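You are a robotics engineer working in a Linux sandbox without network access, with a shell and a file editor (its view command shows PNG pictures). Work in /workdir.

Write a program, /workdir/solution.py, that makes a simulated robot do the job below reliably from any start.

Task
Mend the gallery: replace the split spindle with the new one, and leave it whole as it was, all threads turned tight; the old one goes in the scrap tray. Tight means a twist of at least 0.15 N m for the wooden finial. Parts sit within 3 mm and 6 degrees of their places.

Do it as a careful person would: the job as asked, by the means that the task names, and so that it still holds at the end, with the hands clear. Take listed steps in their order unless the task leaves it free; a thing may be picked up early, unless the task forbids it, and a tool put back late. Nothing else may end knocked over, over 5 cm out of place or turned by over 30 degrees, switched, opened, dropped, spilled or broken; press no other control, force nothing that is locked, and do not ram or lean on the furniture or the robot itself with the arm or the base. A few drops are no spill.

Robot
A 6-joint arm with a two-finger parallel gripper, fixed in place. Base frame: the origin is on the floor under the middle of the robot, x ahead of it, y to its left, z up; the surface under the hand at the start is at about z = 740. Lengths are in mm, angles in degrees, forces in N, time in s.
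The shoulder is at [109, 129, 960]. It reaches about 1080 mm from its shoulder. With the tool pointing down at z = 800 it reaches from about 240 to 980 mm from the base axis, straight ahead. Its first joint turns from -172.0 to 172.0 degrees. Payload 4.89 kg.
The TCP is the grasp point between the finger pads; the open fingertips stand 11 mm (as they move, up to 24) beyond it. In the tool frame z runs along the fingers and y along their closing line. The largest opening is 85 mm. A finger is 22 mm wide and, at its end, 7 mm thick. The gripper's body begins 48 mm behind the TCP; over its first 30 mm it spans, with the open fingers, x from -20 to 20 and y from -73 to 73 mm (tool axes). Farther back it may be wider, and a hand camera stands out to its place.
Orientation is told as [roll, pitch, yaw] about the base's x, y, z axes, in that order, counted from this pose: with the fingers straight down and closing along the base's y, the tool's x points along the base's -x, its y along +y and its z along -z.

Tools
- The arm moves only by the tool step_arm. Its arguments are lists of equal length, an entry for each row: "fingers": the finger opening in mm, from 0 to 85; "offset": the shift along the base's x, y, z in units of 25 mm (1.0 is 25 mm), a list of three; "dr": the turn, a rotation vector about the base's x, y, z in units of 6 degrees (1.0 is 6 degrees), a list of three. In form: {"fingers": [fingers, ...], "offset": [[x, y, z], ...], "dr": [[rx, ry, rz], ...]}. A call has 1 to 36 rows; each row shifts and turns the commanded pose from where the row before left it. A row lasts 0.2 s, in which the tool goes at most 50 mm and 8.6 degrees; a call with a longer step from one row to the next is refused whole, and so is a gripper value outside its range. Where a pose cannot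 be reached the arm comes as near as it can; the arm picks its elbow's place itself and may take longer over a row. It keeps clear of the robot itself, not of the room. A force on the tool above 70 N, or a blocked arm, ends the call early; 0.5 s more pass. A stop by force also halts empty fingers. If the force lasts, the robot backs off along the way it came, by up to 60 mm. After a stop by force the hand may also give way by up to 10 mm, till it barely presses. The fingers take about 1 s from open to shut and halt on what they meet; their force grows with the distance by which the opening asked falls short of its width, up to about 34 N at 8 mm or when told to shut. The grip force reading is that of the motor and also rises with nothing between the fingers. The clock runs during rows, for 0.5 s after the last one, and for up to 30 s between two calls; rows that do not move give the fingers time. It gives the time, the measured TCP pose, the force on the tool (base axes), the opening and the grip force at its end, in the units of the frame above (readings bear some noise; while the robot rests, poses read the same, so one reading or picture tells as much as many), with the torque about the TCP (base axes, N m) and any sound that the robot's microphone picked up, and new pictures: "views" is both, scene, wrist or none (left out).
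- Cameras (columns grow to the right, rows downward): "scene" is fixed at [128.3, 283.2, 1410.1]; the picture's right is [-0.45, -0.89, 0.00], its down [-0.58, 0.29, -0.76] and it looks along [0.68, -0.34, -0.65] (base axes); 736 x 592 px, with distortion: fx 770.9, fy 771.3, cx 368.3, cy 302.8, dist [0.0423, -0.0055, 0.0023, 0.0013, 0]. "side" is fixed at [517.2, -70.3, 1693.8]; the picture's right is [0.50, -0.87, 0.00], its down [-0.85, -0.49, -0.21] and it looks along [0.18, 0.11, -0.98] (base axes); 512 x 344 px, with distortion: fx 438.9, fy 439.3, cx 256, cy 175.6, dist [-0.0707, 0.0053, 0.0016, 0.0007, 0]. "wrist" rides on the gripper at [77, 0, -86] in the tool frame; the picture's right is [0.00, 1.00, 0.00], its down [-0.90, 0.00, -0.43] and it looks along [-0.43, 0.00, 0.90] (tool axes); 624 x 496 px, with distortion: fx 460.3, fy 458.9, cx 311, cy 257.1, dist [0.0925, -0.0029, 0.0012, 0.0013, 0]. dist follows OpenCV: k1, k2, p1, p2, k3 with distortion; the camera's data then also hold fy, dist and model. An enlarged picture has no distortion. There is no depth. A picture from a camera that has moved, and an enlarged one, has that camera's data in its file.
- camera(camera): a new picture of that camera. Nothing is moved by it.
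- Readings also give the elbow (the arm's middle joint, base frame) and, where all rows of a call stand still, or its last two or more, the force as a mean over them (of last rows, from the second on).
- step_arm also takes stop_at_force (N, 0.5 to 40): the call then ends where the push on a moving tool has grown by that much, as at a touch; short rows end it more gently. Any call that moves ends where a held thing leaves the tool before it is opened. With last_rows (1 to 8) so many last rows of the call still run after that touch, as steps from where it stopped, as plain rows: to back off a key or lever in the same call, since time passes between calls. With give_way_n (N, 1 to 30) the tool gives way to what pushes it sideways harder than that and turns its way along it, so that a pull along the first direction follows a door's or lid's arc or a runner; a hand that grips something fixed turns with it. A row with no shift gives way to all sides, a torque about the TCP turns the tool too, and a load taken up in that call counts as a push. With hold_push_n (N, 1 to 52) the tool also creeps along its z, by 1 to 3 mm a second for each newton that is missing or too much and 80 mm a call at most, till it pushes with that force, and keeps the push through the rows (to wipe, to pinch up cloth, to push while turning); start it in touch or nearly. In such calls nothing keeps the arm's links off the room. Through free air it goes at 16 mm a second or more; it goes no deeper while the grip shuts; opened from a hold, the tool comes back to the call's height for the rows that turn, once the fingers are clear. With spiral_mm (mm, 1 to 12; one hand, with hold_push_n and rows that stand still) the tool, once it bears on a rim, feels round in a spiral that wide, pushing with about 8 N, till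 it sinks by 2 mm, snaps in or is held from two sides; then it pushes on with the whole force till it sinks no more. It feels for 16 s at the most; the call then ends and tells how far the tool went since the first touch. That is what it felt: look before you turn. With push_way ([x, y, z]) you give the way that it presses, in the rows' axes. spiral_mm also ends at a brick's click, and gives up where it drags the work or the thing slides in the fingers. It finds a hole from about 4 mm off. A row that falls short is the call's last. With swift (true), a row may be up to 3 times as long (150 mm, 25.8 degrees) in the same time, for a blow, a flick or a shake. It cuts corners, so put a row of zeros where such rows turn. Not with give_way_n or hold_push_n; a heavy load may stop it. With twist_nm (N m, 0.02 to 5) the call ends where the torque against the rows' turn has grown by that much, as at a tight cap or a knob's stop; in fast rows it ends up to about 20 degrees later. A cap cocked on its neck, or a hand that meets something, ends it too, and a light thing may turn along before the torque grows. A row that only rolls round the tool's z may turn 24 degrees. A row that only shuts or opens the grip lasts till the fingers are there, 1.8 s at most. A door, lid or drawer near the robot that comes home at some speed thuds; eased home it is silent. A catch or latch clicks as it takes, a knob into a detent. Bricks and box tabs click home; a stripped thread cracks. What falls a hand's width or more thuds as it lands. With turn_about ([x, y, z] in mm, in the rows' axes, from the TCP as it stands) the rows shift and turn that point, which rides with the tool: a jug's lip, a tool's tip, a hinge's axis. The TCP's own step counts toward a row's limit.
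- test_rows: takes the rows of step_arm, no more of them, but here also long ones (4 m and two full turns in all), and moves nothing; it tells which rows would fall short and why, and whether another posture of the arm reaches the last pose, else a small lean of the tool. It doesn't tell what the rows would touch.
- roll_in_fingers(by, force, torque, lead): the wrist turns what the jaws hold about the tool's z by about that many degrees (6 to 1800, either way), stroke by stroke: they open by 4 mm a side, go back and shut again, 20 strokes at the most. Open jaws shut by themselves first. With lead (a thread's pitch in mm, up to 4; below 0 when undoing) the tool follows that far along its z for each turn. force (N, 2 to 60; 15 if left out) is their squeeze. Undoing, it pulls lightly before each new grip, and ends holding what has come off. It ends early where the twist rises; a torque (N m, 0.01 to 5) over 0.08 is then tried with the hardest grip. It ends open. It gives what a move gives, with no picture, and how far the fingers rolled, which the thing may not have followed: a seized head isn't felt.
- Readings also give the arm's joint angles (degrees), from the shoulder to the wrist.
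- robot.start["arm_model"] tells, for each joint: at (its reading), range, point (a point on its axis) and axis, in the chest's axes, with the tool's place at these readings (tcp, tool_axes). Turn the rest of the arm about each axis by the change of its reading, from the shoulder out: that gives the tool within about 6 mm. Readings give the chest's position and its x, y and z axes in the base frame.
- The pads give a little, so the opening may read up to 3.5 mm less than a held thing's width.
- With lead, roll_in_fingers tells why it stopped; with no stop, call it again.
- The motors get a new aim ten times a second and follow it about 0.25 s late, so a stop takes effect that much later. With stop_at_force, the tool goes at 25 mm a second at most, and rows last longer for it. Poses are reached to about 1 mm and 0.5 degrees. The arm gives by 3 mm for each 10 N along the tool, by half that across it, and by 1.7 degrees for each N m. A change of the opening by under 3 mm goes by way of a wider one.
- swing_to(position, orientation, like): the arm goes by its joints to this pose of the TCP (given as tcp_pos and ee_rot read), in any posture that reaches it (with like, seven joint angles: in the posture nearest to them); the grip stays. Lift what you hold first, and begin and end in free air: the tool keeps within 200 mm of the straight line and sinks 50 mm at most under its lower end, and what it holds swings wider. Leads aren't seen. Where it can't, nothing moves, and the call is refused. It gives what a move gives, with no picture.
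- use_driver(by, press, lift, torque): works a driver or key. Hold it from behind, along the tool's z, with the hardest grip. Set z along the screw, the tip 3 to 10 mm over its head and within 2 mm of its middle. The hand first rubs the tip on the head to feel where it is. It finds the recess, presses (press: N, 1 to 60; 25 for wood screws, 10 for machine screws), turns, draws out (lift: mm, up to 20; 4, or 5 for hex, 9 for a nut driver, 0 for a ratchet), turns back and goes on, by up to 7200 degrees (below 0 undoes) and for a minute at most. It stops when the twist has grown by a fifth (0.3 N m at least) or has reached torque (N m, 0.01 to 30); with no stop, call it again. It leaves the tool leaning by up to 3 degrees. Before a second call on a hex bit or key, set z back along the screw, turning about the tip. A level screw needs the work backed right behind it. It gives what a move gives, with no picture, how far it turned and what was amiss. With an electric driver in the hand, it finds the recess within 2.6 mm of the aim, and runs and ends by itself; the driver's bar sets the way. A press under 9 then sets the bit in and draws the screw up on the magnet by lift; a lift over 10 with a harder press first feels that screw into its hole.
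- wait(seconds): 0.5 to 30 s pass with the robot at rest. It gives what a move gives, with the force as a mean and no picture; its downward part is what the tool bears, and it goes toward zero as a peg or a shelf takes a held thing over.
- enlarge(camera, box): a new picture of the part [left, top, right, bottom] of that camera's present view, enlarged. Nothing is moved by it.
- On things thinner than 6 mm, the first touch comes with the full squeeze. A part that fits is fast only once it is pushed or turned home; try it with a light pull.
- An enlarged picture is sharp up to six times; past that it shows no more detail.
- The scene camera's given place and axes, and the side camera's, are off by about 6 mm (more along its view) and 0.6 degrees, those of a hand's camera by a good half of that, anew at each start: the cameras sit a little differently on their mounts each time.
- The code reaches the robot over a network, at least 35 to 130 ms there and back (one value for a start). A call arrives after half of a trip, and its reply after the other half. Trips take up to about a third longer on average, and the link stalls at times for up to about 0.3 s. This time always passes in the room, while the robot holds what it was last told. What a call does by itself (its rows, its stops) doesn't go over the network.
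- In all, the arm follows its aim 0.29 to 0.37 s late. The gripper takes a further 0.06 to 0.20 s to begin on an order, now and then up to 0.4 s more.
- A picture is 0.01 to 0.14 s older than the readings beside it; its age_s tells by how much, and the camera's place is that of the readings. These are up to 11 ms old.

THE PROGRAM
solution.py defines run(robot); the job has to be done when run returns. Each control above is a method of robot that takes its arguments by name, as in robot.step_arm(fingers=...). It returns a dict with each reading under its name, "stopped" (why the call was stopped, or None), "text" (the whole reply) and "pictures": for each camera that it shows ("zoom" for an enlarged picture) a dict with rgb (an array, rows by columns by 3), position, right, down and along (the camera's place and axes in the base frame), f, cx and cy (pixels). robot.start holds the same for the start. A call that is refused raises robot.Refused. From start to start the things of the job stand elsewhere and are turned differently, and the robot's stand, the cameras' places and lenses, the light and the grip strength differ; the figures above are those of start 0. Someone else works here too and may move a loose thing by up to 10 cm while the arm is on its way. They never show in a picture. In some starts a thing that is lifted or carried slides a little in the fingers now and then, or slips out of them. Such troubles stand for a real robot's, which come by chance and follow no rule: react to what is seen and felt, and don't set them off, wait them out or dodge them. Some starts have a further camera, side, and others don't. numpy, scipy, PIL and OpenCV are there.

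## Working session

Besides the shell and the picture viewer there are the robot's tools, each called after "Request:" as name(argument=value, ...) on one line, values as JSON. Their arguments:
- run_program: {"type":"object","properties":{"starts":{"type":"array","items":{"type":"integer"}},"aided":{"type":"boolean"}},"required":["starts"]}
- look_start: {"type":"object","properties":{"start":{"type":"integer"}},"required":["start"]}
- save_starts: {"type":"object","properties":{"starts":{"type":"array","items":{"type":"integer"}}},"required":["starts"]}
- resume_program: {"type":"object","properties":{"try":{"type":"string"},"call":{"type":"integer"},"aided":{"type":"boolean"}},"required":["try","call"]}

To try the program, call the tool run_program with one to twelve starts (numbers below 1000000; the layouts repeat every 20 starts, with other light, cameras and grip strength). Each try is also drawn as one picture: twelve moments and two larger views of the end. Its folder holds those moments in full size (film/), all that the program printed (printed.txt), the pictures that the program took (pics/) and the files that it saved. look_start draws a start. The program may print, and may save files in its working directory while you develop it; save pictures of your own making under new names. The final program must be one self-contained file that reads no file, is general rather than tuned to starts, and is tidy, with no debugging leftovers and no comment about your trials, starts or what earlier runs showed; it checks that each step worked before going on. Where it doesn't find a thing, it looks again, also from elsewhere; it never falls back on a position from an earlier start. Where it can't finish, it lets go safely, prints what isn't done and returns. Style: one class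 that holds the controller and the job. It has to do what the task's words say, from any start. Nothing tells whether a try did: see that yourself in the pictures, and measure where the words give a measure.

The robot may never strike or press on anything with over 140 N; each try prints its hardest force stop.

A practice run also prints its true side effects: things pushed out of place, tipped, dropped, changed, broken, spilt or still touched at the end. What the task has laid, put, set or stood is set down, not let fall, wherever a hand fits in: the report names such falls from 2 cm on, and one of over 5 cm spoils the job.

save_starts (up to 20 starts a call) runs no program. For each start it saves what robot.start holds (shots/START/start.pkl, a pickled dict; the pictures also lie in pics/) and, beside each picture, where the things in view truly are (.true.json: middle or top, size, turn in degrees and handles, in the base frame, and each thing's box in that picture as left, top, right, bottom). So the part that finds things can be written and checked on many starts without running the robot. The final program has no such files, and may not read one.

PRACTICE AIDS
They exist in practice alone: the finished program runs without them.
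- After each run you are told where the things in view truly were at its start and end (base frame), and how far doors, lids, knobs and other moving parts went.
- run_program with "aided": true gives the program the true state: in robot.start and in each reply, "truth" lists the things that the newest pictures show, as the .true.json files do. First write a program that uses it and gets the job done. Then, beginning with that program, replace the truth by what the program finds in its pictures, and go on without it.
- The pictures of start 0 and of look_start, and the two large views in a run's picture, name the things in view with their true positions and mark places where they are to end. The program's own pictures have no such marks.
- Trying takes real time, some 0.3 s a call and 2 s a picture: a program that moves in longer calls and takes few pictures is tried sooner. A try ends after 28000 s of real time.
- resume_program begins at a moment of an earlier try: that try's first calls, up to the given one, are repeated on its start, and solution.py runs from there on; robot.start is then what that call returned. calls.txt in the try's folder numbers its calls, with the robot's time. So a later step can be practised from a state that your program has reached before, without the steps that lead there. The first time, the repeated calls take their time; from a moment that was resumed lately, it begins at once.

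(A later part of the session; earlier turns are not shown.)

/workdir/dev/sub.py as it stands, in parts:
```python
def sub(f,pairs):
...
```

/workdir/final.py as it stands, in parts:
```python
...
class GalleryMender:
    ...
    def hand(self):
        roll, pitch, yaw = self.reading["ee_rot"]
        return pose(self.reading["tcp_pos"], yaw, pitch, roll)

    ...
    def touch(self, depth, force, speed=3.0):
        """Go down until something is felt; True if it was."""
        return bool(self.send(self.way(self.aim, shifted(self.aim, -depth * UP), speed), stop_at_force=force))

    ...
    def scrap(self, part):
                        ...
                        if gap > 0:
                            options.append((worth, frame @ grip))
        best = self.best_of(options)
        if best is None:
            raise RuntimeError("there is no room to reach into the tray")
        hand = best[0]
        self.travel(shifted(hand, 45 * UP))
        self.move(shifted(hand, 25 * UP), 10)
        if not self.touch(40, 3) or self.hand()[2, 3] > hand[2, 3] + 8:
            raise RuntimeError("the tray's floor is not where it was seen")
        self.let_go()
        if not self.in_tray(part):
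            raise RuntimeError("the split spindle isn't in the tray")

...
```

```bash
cd /workdir; grep -vE 'roll |hole|comes_free' runs/059_start915/log.txt | awk '/INJECT lay/{p=1} p' | cut -c1-210 | head -60; echo ....; grep -vE 'roll |hole|comes_free' runs/059_start915/log.txt | tail -22 | cut -c1-210; grep -B3 -A22 SHORT runs/059_start891/log.txt | cut -c1-200 | grep -vE 'chest|elbow|joint'
```

```text
INJECT lay the split spindle in the tray at part [  7.1 -27.9 134.3] y11.7 t13.4
      SOUND ['heard: thud']
 !find_tray[] t=405.3 call=288 hand=[ 23.7 -17.5 218.8] y26.2 t34.3 o=23.0 F=[-0.2 -0.1 -0. ] RuntimeError('the split spindle slipped from the fingers')
!scrap['split spindle'] t=405.3 call=288 hand=[ 23.7 -17.5 218.8] y26.2 t34.3 o=23.0 F=[-0.2 -0.1 -0. ] RuntimeError('the split spindle slipped from the fingers')
Trying to lay the split spindle in the tray: the split spindle slipped from the fingers
 find_tray[] t=410.9 call=293 hand=[241.7 -69.6 191.7] y89.8 t0.4 o=85.2 F=[-0.5 -1.   0.4] r=True [240.3 -70.5   0. ] y180.0 t0.0 cpu=0.7
      fit share=0.99 moved=[ 0.3 -0.1  0.1] turn=[-0.5  0.8 -0.4]
      fit share=0.99 moved=[0.1 0.1 0.1] turn=[-0.4  0.9 -0.2]
      fit share=0.99 moved=[-0.2  0.   0.1] turn=[-0.2  1.  -0.5]
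  measure['split spindle', '', ''] t=421.7 call=307 hand=[-40.2   2.1 200.7] y90.2 t0.2 o=85.2 F=[-0.1  0.1  0.1] r=True pose=[ 2.7 64.   7.9] y-14.1 t91.0 loose cpu=0.9
 locate['split spindle', ''] t=421.7 call=307 hand=[-40.2   2.1 200.7] y90.2 t0.2 o=85.2 F=[-0.1  0.1  0.1] r= pose=[ 2.7 64.   7.9] y-14.1 t91.0 loose cpu=1.2
LANDED split spindle calls 293-307 truth [] found loose mid [-42.  74.   7.] t91
 pick['split spindle', '', '', 13.0] t=437.3 call=319 hand=[-15.3  78.6  43.8] y-29.9 t50.6 o=14.3 F=[-0.2  0.2 -0.3] r= pose=[ 3.2 69.1 25.3] y-99.5 t91.0 held cpu=0.2
      fit share=0.60 moved=[ 0.2  1.6 -1.5] turn=[-1.9  3.1  1. ]
 check_grip[] t=437.3 call=320 hand=[-15.3  78.6  43.8] y-29.9 t50.6 o=14.3 F=[-0.2  0.2 -0.3] r= pose=[ 3.2 69.1 25.3] y-99.5 t91.0 held cpu=0.1
 find_tray[] t=448.5 call=324 hand=[241.6 -68.4 190.3] y89.9 t0.3 o=14.3 F=[ 1.3  0.4 -0.3] r=True [240.1 -70.2   0. ] y180.0 t0.0 cpu=0.7
 touch[40, 3] t=458.0 call=329 hand=[232.8 -51.2  38.1] y113.9 t35.1 o=13.9 F=[ 0.6 -0.2  0.6] r=False  cpu=0.0
!scrap['split spindle'] t=458.0 call=329 hand=[232.8 -51.2  38.1] y113.9 t35.1 o=13.9 F=[ 0.6 -0.2  0.6] RuntimeError("the tray's floor is not where it was seen")
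Trying to lay the split spindle in the tray: the tray's floor is not where it was seen
 find_tray[] t=464.4 call=334 hand=[240.1 -69.4 189.8] y90.3 t0.2 o=13.9 F=[ 0.4 -0.3  0.2] r=True [240.2 -70.4   0. ] y179.9 t0.0 cpu=0.7
 touch[40, 3] t=474.0 call=339 hand=[233.3 -51.4  37.3] y114.1 t35.2 o=13.9 F=[ 0.6 -0.3  0.6] r=False  cpu=0.0
!scrap['split spindle'] t=474.0 call=339 hand=[233.3 -51.4  37.3] y114.1 t35.2 o=13.9 F=[ 0.6 -0.3  0.6] RuntimeError("the tray's floor is not where it was seen")
Trying to lay the split spindle in the tray: the tray's floor is not where it was seen
 find_tray[] t=480.4 call=344 hand=[240.8 -69.8 187.7] y90.0 t0.1 o=13.9 F=[-1.1  0.  -0.2] r=True [240.2 -70.2   0. ] y180.0 t0.0 cpu=0.6
 touch[40, 3] t=489.8 call=349 hand=[231.6 -50.9  37.1] y114.0 t35.0 o=13.9 F=[ 0.6 -0.2  1.2] r=False  cpu=0.0
!scrap['split spindle'] t=489.8 call=349 hand=[231.6 -50.9  37.1] y114.0 t35.0 o=13.9 F=[ 0.6 -0.2  1.2] RuntimeError("the tray's floor is not where it was seen")
Trying to lay the split spindle in the tray: the tray's floor is not where it was seen
 find_tray[] t=496.3 call=354 hand=[240.  -69.9 187.6] y89.9 t0.1 o=13.9 F=[ 0.4 -0.1 -0.2] r=True [240.1 -70.2   0. ] y180.0 t0.0 cpu=0.6
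 touch[40, 3] t=505.6 call=359 hand=[231.9 -51.3  36.8] y113.8 t35.0 o=13.9 F=[ 0.6 -0.6  1.4] r=False  cpu=0.0
!scrap['split spindle'] t=505.6 call=359 hand=[231.9 -51.3  36.8] y113.8 t35.0 o=13.9 F=[ 0.6 -0.6  1.4] RuntimeError("the tray's floor is not where it was seen")
Trying to lay the split spindle in the tray: the tray's floor is not where it was seen
STEP lay the split spindle in the tray FAILED
STEP take out the split spindle ok
      CANT [ -11.6 -168.4   26.6] y-45.0 t50.0
      CANT [  -1.6 -168.4   26.6] y-45.0 t50.0
      CANT [ 320.  -156.1   26.6] y-90.0 t50.0
      CANT [ 330.  -156.1   26.6] y-90.0 t50.0
      fit share=0.67 moved=[0.2 0.3 2.3] turn=[ 0.  -3.2  0. ]
  check_grip[] t=519.7 call=376 hand=[ 370.7 -149.5   62.7] y-44.6 t50.2 o=13.9 F=[ 0.2 -0.2  0.9] r= pose=[ 384.8 -163.5   43.2] y102.6 t89.8 held cpu=0.1
  touch[55, 3] t=523.8 call=378 hand=[ 367.8 -149.1   29.2] y-44.6 t50.2 o=13.9 F=[-0.1  0.3 -0.1] r=True  cpu=0.0
  let_go[] t=526.7 call=380 hand=[ 368.7 -149.7   74.1] y-44.6 t50.2 o=26.9 F=[-0.1 -0.5 -0.4] r=  cpu=0.0
 park['split spindle'] t=526.7 call=380 hand=[ 368.7 -149.7   74.1] y-44.6 t50.2 o=26.9 F=[-0.1 -0.5 -0.4] r=  cpu=2.7
 find_tray[] t=533.7 call=384 hand=[240.2 -72.1 190.5] y90.0 t0.3 o=85.2 F=[-0.6 -0.3  0. ] r=True [240.2 -70.4   0. ] y180.0 t0.0 cpu=0.7
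      fit share=0.98 moved=[0.  0.  0.1] turn=[-0.3 -0.4 -2. ]
      fit share=0.97 moved=[-3.6  0.9  8.4] turn=[-0.3 -0.4  1. ]
      fit share=0.98 moved=[-4.2  4.   8.3] turn=[-0.3 -0.4 -0.6]
      fit share=0.98 moved=[-0.4  0.3 -0.2] turn=[ 0.   0.  -0.1]
  measure['new spindle', '', ''] t=541.8 call=394 hand=[-159.  -189.4  199.5] y89.9 t0.1 o=85.2 F=[ 0.4 -0.3  0. ] r=True pose=[-159.9 -119.7    7.9] y-28.5 t0.0 loose cpu=0.8
 locate['new spindle', ''] t=541.8 call=394 hand=[-159.  -189.4  199.5] y89.9 t0.1 o=85.2 F=[ 0.4 -0.3  0. ] r= pose=[-159.9 -119.7    7.9] y-28.5 t0.0 loose cpu=0.8
 pick['new spindle', '', '', 13.0] t=554.5 call=403 hand=[-159.4 -119.9  111.2] y44.7 t0.3 o=12.4 F=[0.  0.1 0.6] r= pose=[-158.8 -119.    24.2] y44.7 t0.3 held cpu=0.1
      fit share=0.92 moved=[ 0.1 -0.2  0.4] turn=[-1.  0. -0.]
 check_grip[] t=554.5 call=404 hand=[-159.4 -119.9  111.2] y44.7 t0.3 o=12.4 F=[0.  0.1 0.6] r= pose=[-158.8 -119.    24.2] y44.7 t0.3 held cpu=0.1
      fit share=0.96 moved=[ 0.2 -0.2  0.7] turn=[-0.4 -0.   0. ]
  check_grip[] t=559.7 call=409 hand=[-36.8  -3.1 141.1] y45.2 t0.2 o=12.4 F=[ 0.3 -0.6 -0.1] r= pose=[-35.5  -2.2  54.1] y45.2 t0.2 held cpu=0.1
  touch[33.0, 5] t=564.4 call=411 hand=[-37.6  -1.4 103.7] y45.2 t0.4 o=12.4 F=[-1.2 -0.7  0.6] r=True  cpu=0.0
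 set_in['new spindle', 3] t=566.1 call=412 hand=[-37.4  -1.3 103.7] y45.2 t0.4 o=12.4 F=[-0.3  0.8  5.8] r=True  cpu=0.3
 let_go[] t=569.5 call=414 hand=[-38.1  -2.3 147. ] y45.2 t0.1 o=26.5 F=[ 0.1  0.1 -0.1] r=  cpu=0.0
      fit share=0.95 moved=[-0.4  0.5 -0.4] turn=[-0.1  0.1  0. ]
 check_home['new spindle'] t=575.5 call=419 hand=[  6.7 -98.  151.7] y89.7 t44.9 o=85.4 F=[-0.8 -0.1  0.9] r= pose=[-36.   0.  17.] y-0.0 t0.0 placed cpu=0.2
put_home['new spindle'] t=575.5 call=419 hand=[  6.7 -98.  151.7] y89.7 t44.9 o=85.4 F=[-0.8 -0.1  0.9] r=  cpu=4.8
....
      fit share=0.98 moved=[ 0.4 -0.4 -0.8] turn=[-0.8  1.5 -0.5]
  measure['split spindle', '', ''] t=1010.1 call=665 hand=[ 348.4 -201.6  197.6] y90.4 t0.0 o=85.1 F=[-0.1 -0.3  0.7] r=True pose=[ 381.5 -163.3    7.4] y-16.4 t91.5 loose cpu=1.0
 locate['split spindle', ''] t=1010.1 call=665 hand=[ 348.4 -201.6  197.6] y90.4 t0.0 o=85.1 F=[-0.1 -0.3  0.7] r= pose=[ 381.5 -163.3    7.4] y-16.4 t91.5 loose cpu=1.0
 pick['split spindle', '', '', 13.0] t=1022.7 call=674 hand=[ 329.5 -111.2   42.3] y135.2 t1.5 o=12.9 F=[1.5 0.8 0. ] r= pose=[ 382.1 -163.5   24.5] y-44.8 t91.5 held cpu=0.1
      fit share=0.83 moved=[0.1 0.5 1.2] turn=[-0.   0.9  0. ]
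 check_grip[] t=1022.7 call=675 hand=[ 329.5 -111.2   42.3] y135.2 t1.5 o=12.9 F=[1.5 0.8 0. ] r= pose=[ 382.1 -163.5   24.5] y-44.8 t91.5 held cpu=0.1
 find_tray[] t=1027.1 call=679 hand=[237.5 -70.6 190.8] y90.2 t0.4 o=12.6 F=[ 0.2 -0.1 -0.4] r=True [240.2 -70.5   0. ] y-180.0 t0.0 cpu=0.6
 touch[40, 3] t=1039.9 call=684 hand=[239.9 -99.6  29.7] y-89.9 t0.1 o=12.6 F=[-0.1  0.1  0.5] r=True  cpu=0.0
 let_go[] t=1042.8 call=686 hand=[239.2 -99.7  74.1] y-89.9 t0.1 o=25.9 F=[ 0.2 -1.   0. ] r=  cpu=0.0
      fit share=0.91 moved=[-0.1  0.1  1.1] turn=[ 1.1 -0.1 -0.5]
      fit share=0.90 moved=[-1.5  0.4  4.2] turn=[-0.4  1.2  0.1]
      fit share=0.91 moved=[-1.4  1.4  4. ] turn=[-0.2  1.  -0.2]
      fit share=0.21 moved=[ 3.8 -3.7 -3.9] turn=[1.7 3.  0.8]
      fit share=0.91 moved=[-0.1  0.1  4.2] turn=[-0.2  1.   0. ]
      fit share=0.56 moved=[-2.4  2.3  3.7] turn=[ 1.7  1.2 -0.2]
  measure['split spindle', '', ''] t=1053.2 call=696 hand=[ 241.7 -146.   202.3] y90.0 t0.1 o=85.1 F=[-0.7  0.3  0.5] r=True pose=[240.1 -26.   10.6] y-147.8 t89.4 loose cpu=1.3
 locate['split spindle', ''] t=1053.2 call=696 hand=[ 241.7 -146.   202.3] y90.0 t0.1 o=85.1 F=[-0.7  0.3  0.5] r= pose=[240.1 -26.   10.6] y-147.8 t89.4 loose cpu=1.3
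 find_tray[] t=1056.7 call=700 hand=[238.7 -72.1 191.6] y90.0 t0.2 o=84.9 F=[ 0.  -0.2 -0.1] r=True [240.2 -70.1   0. ] y179.9 t0.0 cpu=0.7
scrap['split spindle'] t=1056.7 call=700 hand=[238.7 -72.1 191.6] y90.0 t0.2 o=84.9 F=[ 0.  -0.2 -0.1] r=  cpu=7.7
STEP have the split spindle in the tray ok
STEP withdraw ok
The gallery is mended.
  measure['hand rail', '', ''] t=656.1 call=496 hand=[  -1.  -251.2  198.5] y89.9 t0.0 o=85.3 F=[0.9 0.  0.2] r=True pose=[  -0.5 -180.6   -3.2] y-0.2 t0.0 loose cpu=0.9
 locate['hand rail', ''] t=656.1 call=496 hand=[  -1.  -251.2  198.5] y89.9 t0.0 o=85.3 F=[0.9 0.  0.2] r= pose=[  -0.5 -180.6   -3.2] y-0.2 t0.0 loose cpu=1.1
LANDED hand rail calls 482-496 truth [] found loose mid [  -1. -181.    4.] t0
SHORT from [327.9 374.1 786.9] j [26.9, 32.4, 0.0, 106.6, 97.3, 71.0, 19.9] goal [327.9 374.1 762. ] [-0.  45.  -0.5] stretch 487.01466400406736 roll 20.098281357581882
time: 666.4
tcp_pos: [328.5, 373.6, 763.9]
ee_rot: [0.1, 45.0, -0.3]
force: [1.1, 0.6, 1.1]
ft_torque: [-0.02, -0.05, 0.02]
opening: 38.6
grasp_force: 0.1
stopped in row 5: the force on the tool changed by as much as was asked; the commanded pose now lies on the row's line, as far along as the tool got
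every row is in reach
 !pick['hand rail', '', '', 13.0] t=666.4 call=504 hand=[   8.7 -181.1   23.6] y-0.1 t45.0 o=38.6 F=[1.1 0.6 1.1] RuntimeError("a move fell short: stopped in row 5: the force on the tool changed by as
!put_home['hand rail'] t=666.4 call=504 hand=[   8.7 -181.1   23.6] y-0.1 t45.0 o=38.6 F=[1.1 0.6 1.1] RuntimeError("a move fell short: stopped in row 5: the force on the tool changed by as much as wa
Trying to put the hand rail back: a move fell short: stopped in row 5: the force on the tool changed by as much as was asked; the commanded pose now lies on the row's line, as far along as the tool go
 find_tray[] t=675.2 call=510 hand=[241.2 -68.9 190.3] y89.8 t0.1 o=84.8 F=[0.3 0.2 0.7] r=True [240.5 -68.    0. ] y-0.0 t0.0 cpu=0.7
      fit share=1.00 moved=[-1.1 -0.8  2.6] turn=[-0.6  0.2  0. ]
      fit share=1.00 moved=[0.2 0.1 0.2] turn=[-0.6  0.2  0.1]
      fit share=1.00 moved=[ 0.1 -0.1  0.2] turn=[-0.6  0.2  0.1]
      fit share=1.00 moved=[-0.3  0.1  0. ] turn=[ 0.   0.  -0.1]
```

```bash
cd /workdir; python - <<'EOF'
import sys; sys.path.insert(0,'dev')
from sub import sub
sub('src/e_job.py',[("if not self.touch(40, 3) or self.hand()[2, 3] > hand[2, 3] + 8:","if not self.touch(65, 3) or self.hand()[2, 3] > hand[2, 3] + 8:")])
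EOF
./build.sh; cp -r src dev/src_060; cmp solution.py final.py && echo clean; awk 'length>120' solution.py; grep -nE "open\(|pickle|imwrite|truth|import " solution.py; grep -n "print(" solution.py; diff <(cat dev/src_050/[a-z]_*.py) solution.py | grep '^>' | head -90
```

```text
1615 final.py
clean
12:from itertools import chain, product
13:from operator import itemgetter
14:from types import SimpleNamespace
16:import cv2
17:import numpy as np
18:from scipy.optimize import least_squares
19:from scipy.spatial.transform import Rotation
1574:            print(f"Trying to back off: {trouble}")
1583:                print(f"Trying to {name}: {trouble}")
1599:            print("Not done: nothing was changed, as the things weren't found.")
1611:        print("Not done: " + "; ".join(step[0] for step in undone) if undone else "The gallery is mended.")
>     def rows(self, poses):
>         """The rows that lead from the commanded pose through these."""
>         pairs = list(zip([self.aim] + poses, poses))
>         return dict(fingers=[self.fingers] * len(poses),
>                     offset=[((b - a)[:3, 3] / 25).round(5).tolist() for a, b in pairs],
>                     dr=[(turn_between(a, b) / 6).round(5).tolist() for a, b in pairs])
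> 
>             stage = poses[done:done + 36]
>             rows = self.rows(stage)
>             reply = self.robot.step_arm(**rows, **options)
>             steps = np.concatenate([25 * np.abs(rows["offset"]).max(0), 6 * np.abs(rows["dr"]).max(0)])
>             self.aim = stage[-1].copy()
>             raise RuntimeError(f"a move fell short: {stopped or 'out of reach'}")
>     def raised(self, hand, height):
>         return drawn_in(self.shoulder, shifted(hand, (height - hand[2, 3]) * UP))
> 
>     def can_go(self, goal):
>         """Ask the robot whether the way up, across and down to a pose is in reach and clear of its own body."""
>         height = max(self.aim[2, 3], goal[2, 3], TABLE_Z + 200)
>         start, end = self.raised(self.aim, height), self.raised(goal, height)
>         poses = [start, *self.way(start, end, 45)[2::3], end, goal]
>         return "would fall short" not in self.robot.test_rows(**self.rows(poses))
> 
>     def best_of(self, options):
>         """Of tuples that begin with a worth and a pose of the hand, the best one that the arm can go to."""
>         return next((option[1:] for option in sorted(options, key=first, reverse=True) if self.can_go(option[1])), None)
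> 
>             start, end = self.raised(self.aim, height), self.raised(goal, height)
>             if self.clearance(hand, 85, boxes, backs=[0]) > 14 and self.can_go(hand):
>         self.blocked.append(hand)
>         self.blocked.pop()
>                 hand = frame @ grip.hand
>                 gap = self.clearance(hand, grip.width + play, boxes)
>                 if gap > best[0] and self.clearance(hand, grip.width, boxes, backs=[0]) > 0 and self.can_go(hand):
>         best = self.best_of(options)
>         if best is None:
>         self.stroke(*best)
>         best = self.best_of(options)
>         if best is not None:
>             self.stroke(*best)
>         return best is not None
>     def can_take(self, part, frame, opening, boxes):
>         """Whether a part that rests at a pose could be taken in one of the most useful ways."""
>         hands = [spun @ grip.hand for spun, grip in next(grips(part, frame))[:4]]
>         return any(self.clearance(hand, opening, boxes, laden=False) > 8 and self.can_go(hand) for hand in hands)
> 
>             if room > 14 and self.can_take(part, frame, opening, boxes) and self.can_go(frame @ grip):
>             if min(room, 14) > best[0] and self.can_go(frame @ grip):
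>                 best = (min(room, 14), frame)
>                         worth = min(gap, 12) - abs(wrap(yaw - front)) / 90 - abs(90 - pitch) / 3
>                         if gap > 0:
>                             options.append((worth, frame @ grip))
>         best = self.best_of(options)
>         if best is None:
>         hand = best[0]
>         self.travel(shifted(hand, 45 * UP))
>         self.move(shifted(hand, 25 * UP), 10)
>         if not self.touch(65, 3) or self.hand()[2, 3] > hand[2, 3] + 8:
>                       if in_reach(self.shoulder, frame @ grip) and self.can_go(frame @ grip)
```

Request:
run_program(starts=[1020,1021,1022,1023,1024,1025,1026,1027,1028,1029])

```text
start 1020: the program ran to its end; ended at 796 s after 489 calls; force stops 0; side effects: none; picture: runs/060_start1020/film.png
truly, at the start (base frame, mm): spindle middle [639.0, 146.0, 803.0], turned -45.0 degrees; spindle middle [491.0, 124.0, 794.0], turned -45.0 degrees; spindle middle [689.0, 95.0, 803.0], turned -45.0 degrees; spindle middle [715.0, 70.0, 803.0], turned -45.0 degrees; spindle middle [740.0, 45.0, 803.0], turned -45.0 degrees; gallery hand rail middle [689.0, 95.0, 848.0], turned -45.0 degrees; wooden finial middle [612.0, 173.0, 875.0], turned -45.0 degrees; wooden finial middle [767.0, 18.0, 875.0], turned -45.0 degrees; split spindle middle [664.0, 121.0, 803.0], turned -45.0 degrees; scrap tray top [810.0, -124.0, 744.0], turned -45.0 degrees
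truly, at the end (base frame, mm): spindle middle [639.0, 146.0, 803.0], turned -45.0 degrees; spindle middle [664.0, 121.0, 803.0], turned -45.0 degrees; spindle middle [690.0, 95.0, 803.0], turned -45.0 degrees; spindle middle [715.0, 70.0, 803.0], turned -45.0 degrees; spindle middle [740.0, 44.0, 803.0], turned -45.0 degrees; gallery hand rail middle [690.0, 95.0, 848.0], turned -45.0 degrees; wooden finial middle [612.0, 173.0, 875.0], turned 106.0 degrees; wooden finial middle [767.0, 18.0, 875.0], turned 91.0 degrees; split spindle middle [812.0, -125.0, 751.0], turned 133.0 degrees; scrap tray top [810.0, -124.0, 744.0], turned -45.0 degrees; scrap tray middle [810.0, -124.0, 753.0], turned -45.0 degrees; gallery leaflet middle [908.0, 177.0, 873.0], turned -61.0 degrees
The gallery is mended.

start 1021: the program ran to its end; ended at 798 s after 511 calls; force stops 0; side effects: none; picture: runs/060_start1021/film.png
truly, at the start (base frame, mm): spindle middle [198.0, 655.0, 803.0], turned 0.0 degrees; spindle middle [110.0, 535.0, 794.0], turned 0.0 degrees; spindle middle [270.0, 655.0, 803.0], turned 0.0 degrees; spindle middle [306.0, 655.0, 803.0], turned 0.0 degrees; spindle middle [342.0, 655.0, 803.0], turned 0.0 degrees; gallery hand rail middle [270.0, 655.0, 848.0], turned 0.0 degrees; wooden finial middle [160.0, 655.0, 875.0], turned 0.0 degrees; wooden finial middle [380.0, 655.0, 875.0], turned 0.0 degrees; split spindle middle [234.0, 655.0, 803.0], turned 0.0 degrees; scrap tray top [420.0, 569.0, 744.0], turned -86.0 degrees
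truly, at the end (base frame, mm): spindle middle [198.0, 655.0, 803.0], turned 0.0 degrees; spindle middle [234.0, 655.0, 803.0], turned 0.0 degrees; spindle middle [270.0, 655.0, 803.0], turned 0.0 degrees; spindle middle [306.0, 655.0, 803.0], turned 0.0 degrees; spindle middle [342.0, 655.0, 803.0], turned 0.0 degrees; gallery hand rail middle [269.0, 654.0, 848.0], turned 0.0 degrees; wooden finial middle [160.0, 655.0, 875.0], turned 138.0 degrees; wooden finial middle [380.0, 655.0, 875.0], turned 135.0 degrees; split spindle middle [418.0, 572.0, 751.0], turned -85.0 degrees; scrap tray top [420.0, 569.0, 744.0], turned -86.0 degrees; scrap tray middle [420.0, 569.0, 753.0], turned -86.0 degrees; gallery leaflet middle [437.0, 867.0, 873.0], turned -14.0 degrees
The gallery is mended.

start 1022: the program ran to its end; ended at 797 s after 482 calls; force stops 0; side effects: none; picture: runs/060_start1022/film.png
truly, at the start (base frame, mm): spindle middle [298.0, 605.0, 803.0], turned 0.0 degrees; spindle middle [210.0, 485.0, 794.0], turned 0.0 degrees; spindle middle [370.0, 605.0, 803.0], turned 0.0 degrees; spindle middle [406.0, 605.0, 803.0], turned 0.0 degrees; spindle middle [442.0, 605.0, 803.0], turned 0.0 degrees; gallery hand rail middle [370.0, 605.0, 848.0], turned 0.0 degrees; wooden finial middle [260.0, 605.0, 875.0], turned 0.0 degrees; wooden finial middle [480.0, 605.0, 875.0], turned 0.0 degrees; split spindle middle [334.0, 605.0, 803.0], turned 0.0 degrees; scrap tray top [291.0, 471.0, 744.0], turned 5.0 degrees
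truly, at the end (base frame, mm): spindle middle [298.0, 605.0, 803.0], turned 0.0 degrees; spindle middle [334.0, 605.0, 803.0], turned 0.0 degrees; spindle middle [370.0, 605.0, 803.0], turned 0.0 degrees; spindle middle [406.0, 605.0, 803.0], turned 0.0 degrees; spindle middle [442.0, 605.0, 803.0], turned 0.0 degrees; gallery hand rail middle [371.0, 605.0, 848.0], turned 0.0 degrees; wooden finial middle [260.0, 605.0, 875.0], turned 65.0 degrees; wooden finial middle [480.0, 605.0, 875.0], turned 150.0 degrees; split spindle middle [288.0, 469.0, 751.0], turned 9.0 degrees; scrap tray top [291.0, 471.0, 744.0], turned 5.0 degrees; scrap tray middle [291.0, 471.0, 753.0], turned 5.0 degrees
The gallery is mended.

start 1023: the program ran to its end; ended at 836 s after 490 calls; force stops 0; side effects: none; picture: runs/060_start1023/film.png
truly, at the start (base frame, mm): spindle middle [639.0, 76.0, 803.0], turned -45.0 degrees; spindle middle [491.0, 53.0, 794.0], turned -45.0 degrees; spindle middle [689.0, 25.0, 803.0], turned -45.0 degrees; spindle middle [715.0, -1.0, 803.0], turned -45.0 degrees; spindle middle [740.0, -26.0, 803.0], turned -45.0 degrees; gallery hand rail middle [689.0, 25.0, 848.0], turned -45.0 degrees; wooden finial middle [612.0, 103.0, 875.0], turned -45.0 degrees; wooden finial middle [767.0, -53.0, 875.0], turned -45.0 degrees; split spindle middle [664.0, 50.0, 803.0], turned -45.0 degrees; scrap tray top [827.0, -129.0, 744.0], turned 129.0 degrees; gallery leaflet middle [898.0, 103.0, 873.0], turned -40.0 degrees
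truly, at the end (base frame, mm): spindle middle [639.0, 75.0, 803.0], turned -45.0 degrees; spindle middle [664.0, 50.0, 803.0], turned -42.0 degrees; spindle middle [689.0, 25.0, 803.0], turned -45.0 degrees; spindle middle [715.0, -1.0, 803.0], turned -45.0 degrees; spindle middle [740.0, -26.0, 803.0], turned -45.0 degrees; gallery hand rail middle [689.0, 24.0, 848.0], turned -45.0 degrees; wooden finial middle [612.0, 103.0, 875.0], turned 3.0 degrees; wooden finial middle [767.0, -53.0, 875.0], turned 109.0 degrees; split spindle middle [825.0, -132.0, 751.0], turned 121.0 degrees; scrap tray top [827.0, -129.0, 744.0], turned 129.0 degrees; scrap tray middle [827.0, -129.0, 753.0], turned 129.0 degrees; gallery leaflet middle [898.0, 103.0, 873.0], turned -40.0 degrees
The gallery is mended.

start 1024: the program ran to its end; ended at 799 s after 494 calls; force stops 0; side effects: none; picture: runs/060_start1024/film.png
truly, at the start (base frame, mm): spindle middle [348.0, 505.0, 803.0], turned 0.0 degrees; spindle middle [260.0, 385.0, 794.0], turned 0.0 degrees; spindle middle [420.0, 505.0, 803.0], turned 0.0 degrees; spindle middle [456.0, 505.0, 803.0], turned 0.0 degrees; spindle middle [492.0, 505.0, 803.0], turned 0.0 degrees; gallery hand rail middle [420.0, 505.0, 848.0], turned 0.0 degrees; wooden finial middle [310.0, 505.0, 875.0], turned 0.0 degrees; wooden finial middle [530.0, 505.0, 875.0], turned 0.0 degrees; split spindle middle [384.0, 505.0, 803.0], turned 0.0 degrees; scrap tray top [660.0, 435.0, 744.0], turned 0.0 degrees
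truly, at the end (base frame, mm): spindle middle [348.0, 505.0, 803.0], turned 0.0 degrees; spindle middle [384.0, 505.0, 803.0], turned 1.0 degrees; spindle middle [420.0, 505.0, 803.0], turned 0.0 degrees; spindle middle [456.0, 505.0, 803.0], turned 0.0 degrees; spindle middle [492.0, 505.0, 803.0], turned 0.0 degrees; gallery hand rail middle [420.0, 505.0, 848.0], turned 0.0 degrees; wooden finial middle [310.0, 505.0, 875.0], turned 118.0 degrees; wooden finial middle [530.0, 505.0, 875.0], turned -143.0 degrees; split spindle middle [657.0, 436.0, 751.0], turned 2.0 degrees; scrap tray top [660.0, 435.0, 744.0], turned 0.0 degrees; scrap tray middle [660.0, 435.0, 753.0], turned 0.0 degrees
The gallery is mended.

start 1025: the program ran to its end; ended at 827 s after 488 calls; force stops 0; side effects: none; picture: runs/060_start1025/film.png
truly, at the start (base frame, mm): spindle middle [298.0, 705.0, 803.0], turned 0.0 degrees; spindle middle [210.0, 585.0, 794.0], turned 0.0 degrees; spindle middle [370.0, 705.0, 803.0], turned 0.0 degrees; spindle middle [406.0, 705.0, 803.0], turned 0.0 degrees; spindle middle [442.0, 705.0, 803.0], turned 0.0 degrees; gallery hand rail middle [370.0, 705.0, 848.0], turned 0.0 degrees; wooden finial middle [260.0, 705.0, 875.0], turned 0.0 degrees; wooden finial middle [480.0, 705.0, 875.0], turned 0.0 degrees; split spindle middle [334.0, 705.0, 803.0], turned 0.0 degrees; scrap tray top [610.0, 635.0, 744.0], turned 0.0 degrees
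truly, at the end (base frame, mm): spindle middle [298.0, 705.0, 803.0], turned 0.0 degrees; spindle middle [334.0, 705.0, 803.0], turned 0.0 degrees; spindle middle [370.0, 705.0, 803.0], turned 0.0 degrees; spindle middle [406.0, 705.0, 803.0], turned 0.0 degrees; spindle middle [442.0, 705.0, 803.0], turned 0.0 degrees; gallery hand rail middle [370.0, 705.0, 848.0], turned 0.0 degrees; wooden finial middle [260.0, 705.0, 875.0], turned 154.0 degrees; wooden finial middle [480.0, 705.0, 875.0], turned 152.0 degrees; split spindle middle [616.0, 633.0, 751.0], turned 179.0 degrees; scrap tray top [610.0, 635.0, 744.0], turned 0.0 degrees; scrap tray middle [610.0, 635.0, 753.0], turned 0.0 degrees
The gallery is mended.

start 1026: the program ran to its end; ended at 787 s after 490 calls; force stops 0; side effects: none; picture: runs/060_start1026/film.png
truly, at the start (base frame, mm): spindle middle [398.0, 705.0, 803.0], turned 0.0 degrees; spindle middle [310.0, 585.0, 794.0], turned 0.0 degrees; spindle middle [470.0, 705.0, 803.0], turned 0.0 degrees; spindle middle [506.0, 705.0, 803.0], turned 0.0 degrees; spindle middle [542.0, 705.0, 803.0], turned 0.0 degrees; gallery hand rail middle [470.0, 705.0, 848.0], turned 0.0 degrees; wooden finial middle [360.0, 705.0, 875.0], turned 0.0 degrees; wooden finial middle [580.0, 705.0, 875.0], turned 0.0 degrees; split spindle middle [434.0, 705.0, 803.0], turned 0.0 degrees; scrap tray top [710.0, 635.0, 744.0], turned 0.0 degrees
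truly, at the end (base frame, mm): spindle middle [398.0, 705.0, 803.0], turned 0.0 degrees; spindle middle [434.0, 705.0, 803.0], turned 0.0 degrees; spindle middle [470.0, 705.0, 803.0], turned 0.0 degrees; spindle middle [506.0, 705.0, 803.0], turned 0.0 degrees; spindle middle [542.0, 705.0, 803.0], turned 0.0 degrees; gallery hand rail middle [470.0, 705.0, 848.0], turned 0.0 degrees; wooden finial middle [360.0, 705.0, 875.0], turned 149.0 degrees; wooden finial middle [580.0, 705.0, 875.0], turned 145.0 degrees; split spindle middle [714.0, 634.0, 751.0], turned 179.0 degrees; scrap tray top [711.0, 635.0, 744.0], turned 0.0 degrees; scrap tray middle [711.0, 635.0, 753.0], turned 0.0 degrees
The gallery is mended.

start 1027: the program ran to its end; ended at 784 s after 480 calls; force stops 0; side effects: none; picture: runs/060_start1027/film.png
truly, at the start (base frame, mm): spindle middle [655.0, -248.0, 803.0], turned -90.0 degrees; spindle middle [535.0, -160.0, 794.0], turned -90.0 degrees; spindle middle [655.0, -320.0, 803.0], turned -90.0 degrees; spindle middle [655.0, -356.0, 803.0], turned -90.0 degrees; spindle middle [655.0, -392.0, 803.0], turned -90.0 degrees; gallery hand rail middle [655.0, -320.0, 848.0], turned -90.0 degrees; wooden finial middle [655.0, -210.0, 875.0], turned -90.0 degrees; wooden finial middle [655.0, -430.0, 875.0], turned -90.0 degrees; split spindle middle [655.0, -284.0, 803.0], turned -90.0 degrees; scrap tray top [585.0, -560.0, 744.0], turned -90.0 degrees
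truly, at the end (base frame, mm): spindle middle [655.0, -248.0, 803.0], turned -90.0 degrees; spindle middle [655.0, -284.0, 803.0], turned -90.0 degrees; spindle middle [655.0, -320.0, 803.0], turned -90.0 degrees; spindle middle [655.0, -356.0, 803.0], turned -90.0 degrees; spindle middle [655.0, -392.0, 803.0], turned -90.0 degrees; gallery hand rail middle [655.0, -320.0, 848.0], turned -90.0 degrees; wooden finial middle [655.0, -210.0, 875.0], turned 59.0 degrees; wooden finial middle [655.0, -430.0, 875.0], turned 60.0 degrees; split spindle middle [584.0, -560.0, 751.0], turned -84.0 degrees; scrap tray top [586.0, -560.0, 744.0], turned -90.0 degrees; gallery leaflet middle [838.0, -347.0, 873.0], turned -80.0 degrees; scrap tray middle [586.0, -560.0, 753.0], turned -90.0 degrees
The gallery is mended.

start 1028: the program ran to its end; ended at 804 s after 485 calls; force stops 0; side effects: none; picture: runs/060_start1028/film.png
truly, at the start (base frame, mm): spindle middle [709.0, 217.0, 803.0], turned -45.0 degrees; spindle middle [562.0, 194.0, 794.0], turned -45.0 degrees; spindle middle [760.0, 166.0, 803.0], turned -45.0 degrees; spindle middle [786.0, 141.0, 803.0], turned -45.0 degrees; spindle middle [811.0, 115.0, 803.0], turned -45.0 degrees; gallery hand rail middle [760.0, 166.0, 848.0], turned -45.0 degrees; wooden finial middle [682.0, 244.0, 875.0], turned -45.0 degrees; wooden finial middle [838.0, 88.0, 875.0], turned -45.0 degrees; split spindle middle [735.0, 192.0, 803.0], turned -45.0 degrees; scrap tray top [880.0, -53.0, 744.0], turned -45.0 degrees
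truly, at the end (base frame, mm): spindle middle [709.0, 217.0, 803.0], turned -45.0 degrees; spindle middle [735.0, 192.0, 803.0], turned -42.0 degrees; spindle middle [760.0, 166.0, 803.0], turned -45.0 degrees; spindle middle [786.0, 141.0, 803.0], turned -45.0 degrees; spindle middle [811.0, 115.0, 803.0], turned -45.0 degrees; gallery hand rail middle [760.0, 166.0, 848.0], turned -45.0 degrees; wooden finial middle [682.0, 244.0, 875.0], turned 106.0 degrees; wooden finial middle [838.0, 88.0, 875.0], turned 91.0 degrees; split spindle middle [881.0, -56.0, 751.0], turned 135.0 degrees; scrap tray top [880.0, -53.0, 744.0], turned -45.0 degrees; scrap tray middle [880.0, -53.0, 753.0], turned -45.0 degrees; gallery leaflet middle [979.0, 281.0, 873.0], turned -28.0 degrees
The gallery is mended.

start 1029: the program ran to its end; ended at 817 s after 486 calls; force stops 0; side effects: none; picture: runs/060_start1029/film.png
truly, at the start (base frame, mm): spindle middle [348.0, 605.0, 803.0], turned 0.0 degrees; spindle middle [260.0, 485.0, 794.0], turned 0.0 degrees; spindle middle [420.0, 605.0, 803.0], turned 0.0 degrees; spindle middle [456.0, 605.0, 803.0], turned 0.0 degrees; spindle middle [492.0, 605.0, 803.0], turned 0.0 degrees; gallery hand rail middle [420.0, 605.0, 848.0], turned 0.0 degrees; wooden finial middle [310.0, 605.0, 875.0], turned 0.0 degrees; wooden finial middle [530.0, 605.0, 875.0], turned 0.0 degrees; split spindle middle [384.0, 605.0, 803.0], turned 0.0 degrees; scrap tray top [422.0, 487.0, 744.0], turned 100.0 degrees
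truly, at the end (base frame, mm): spindle middle [348.0, 605.0, 803.0], turned 0.0 degrees; spindle middle [384.0, 605.0, 803.0], turned 0.0 degrees; spindle middle [420.0, 605.0, 803.0], turned 0.0 degrees; spindle middle [456.0, 605.0, 803.0], turned 0.0 degrees; spindle middle [492.0, 605.0, 803.0], turned 0.0 degrees; gallery hand rail middle [419.0, 605.0, 848.0], turned 0.0 degrees; wooden finial middle [310.0, 605.0, 875.0], turned 61.0 degrees; wooden finial middle [530.0, 605.0, 875.0], turned 53.0 degrees; split spindle middle [419.0, 490.0, 751.0], turned -67.0 degrees; scrap tray top [422.0, 487.0, 744.0], turned 100.0 degrees; scrap tray middle [422.0, 487.0, 753.0], turned 100.0 degrees
The gallery is mended.
```

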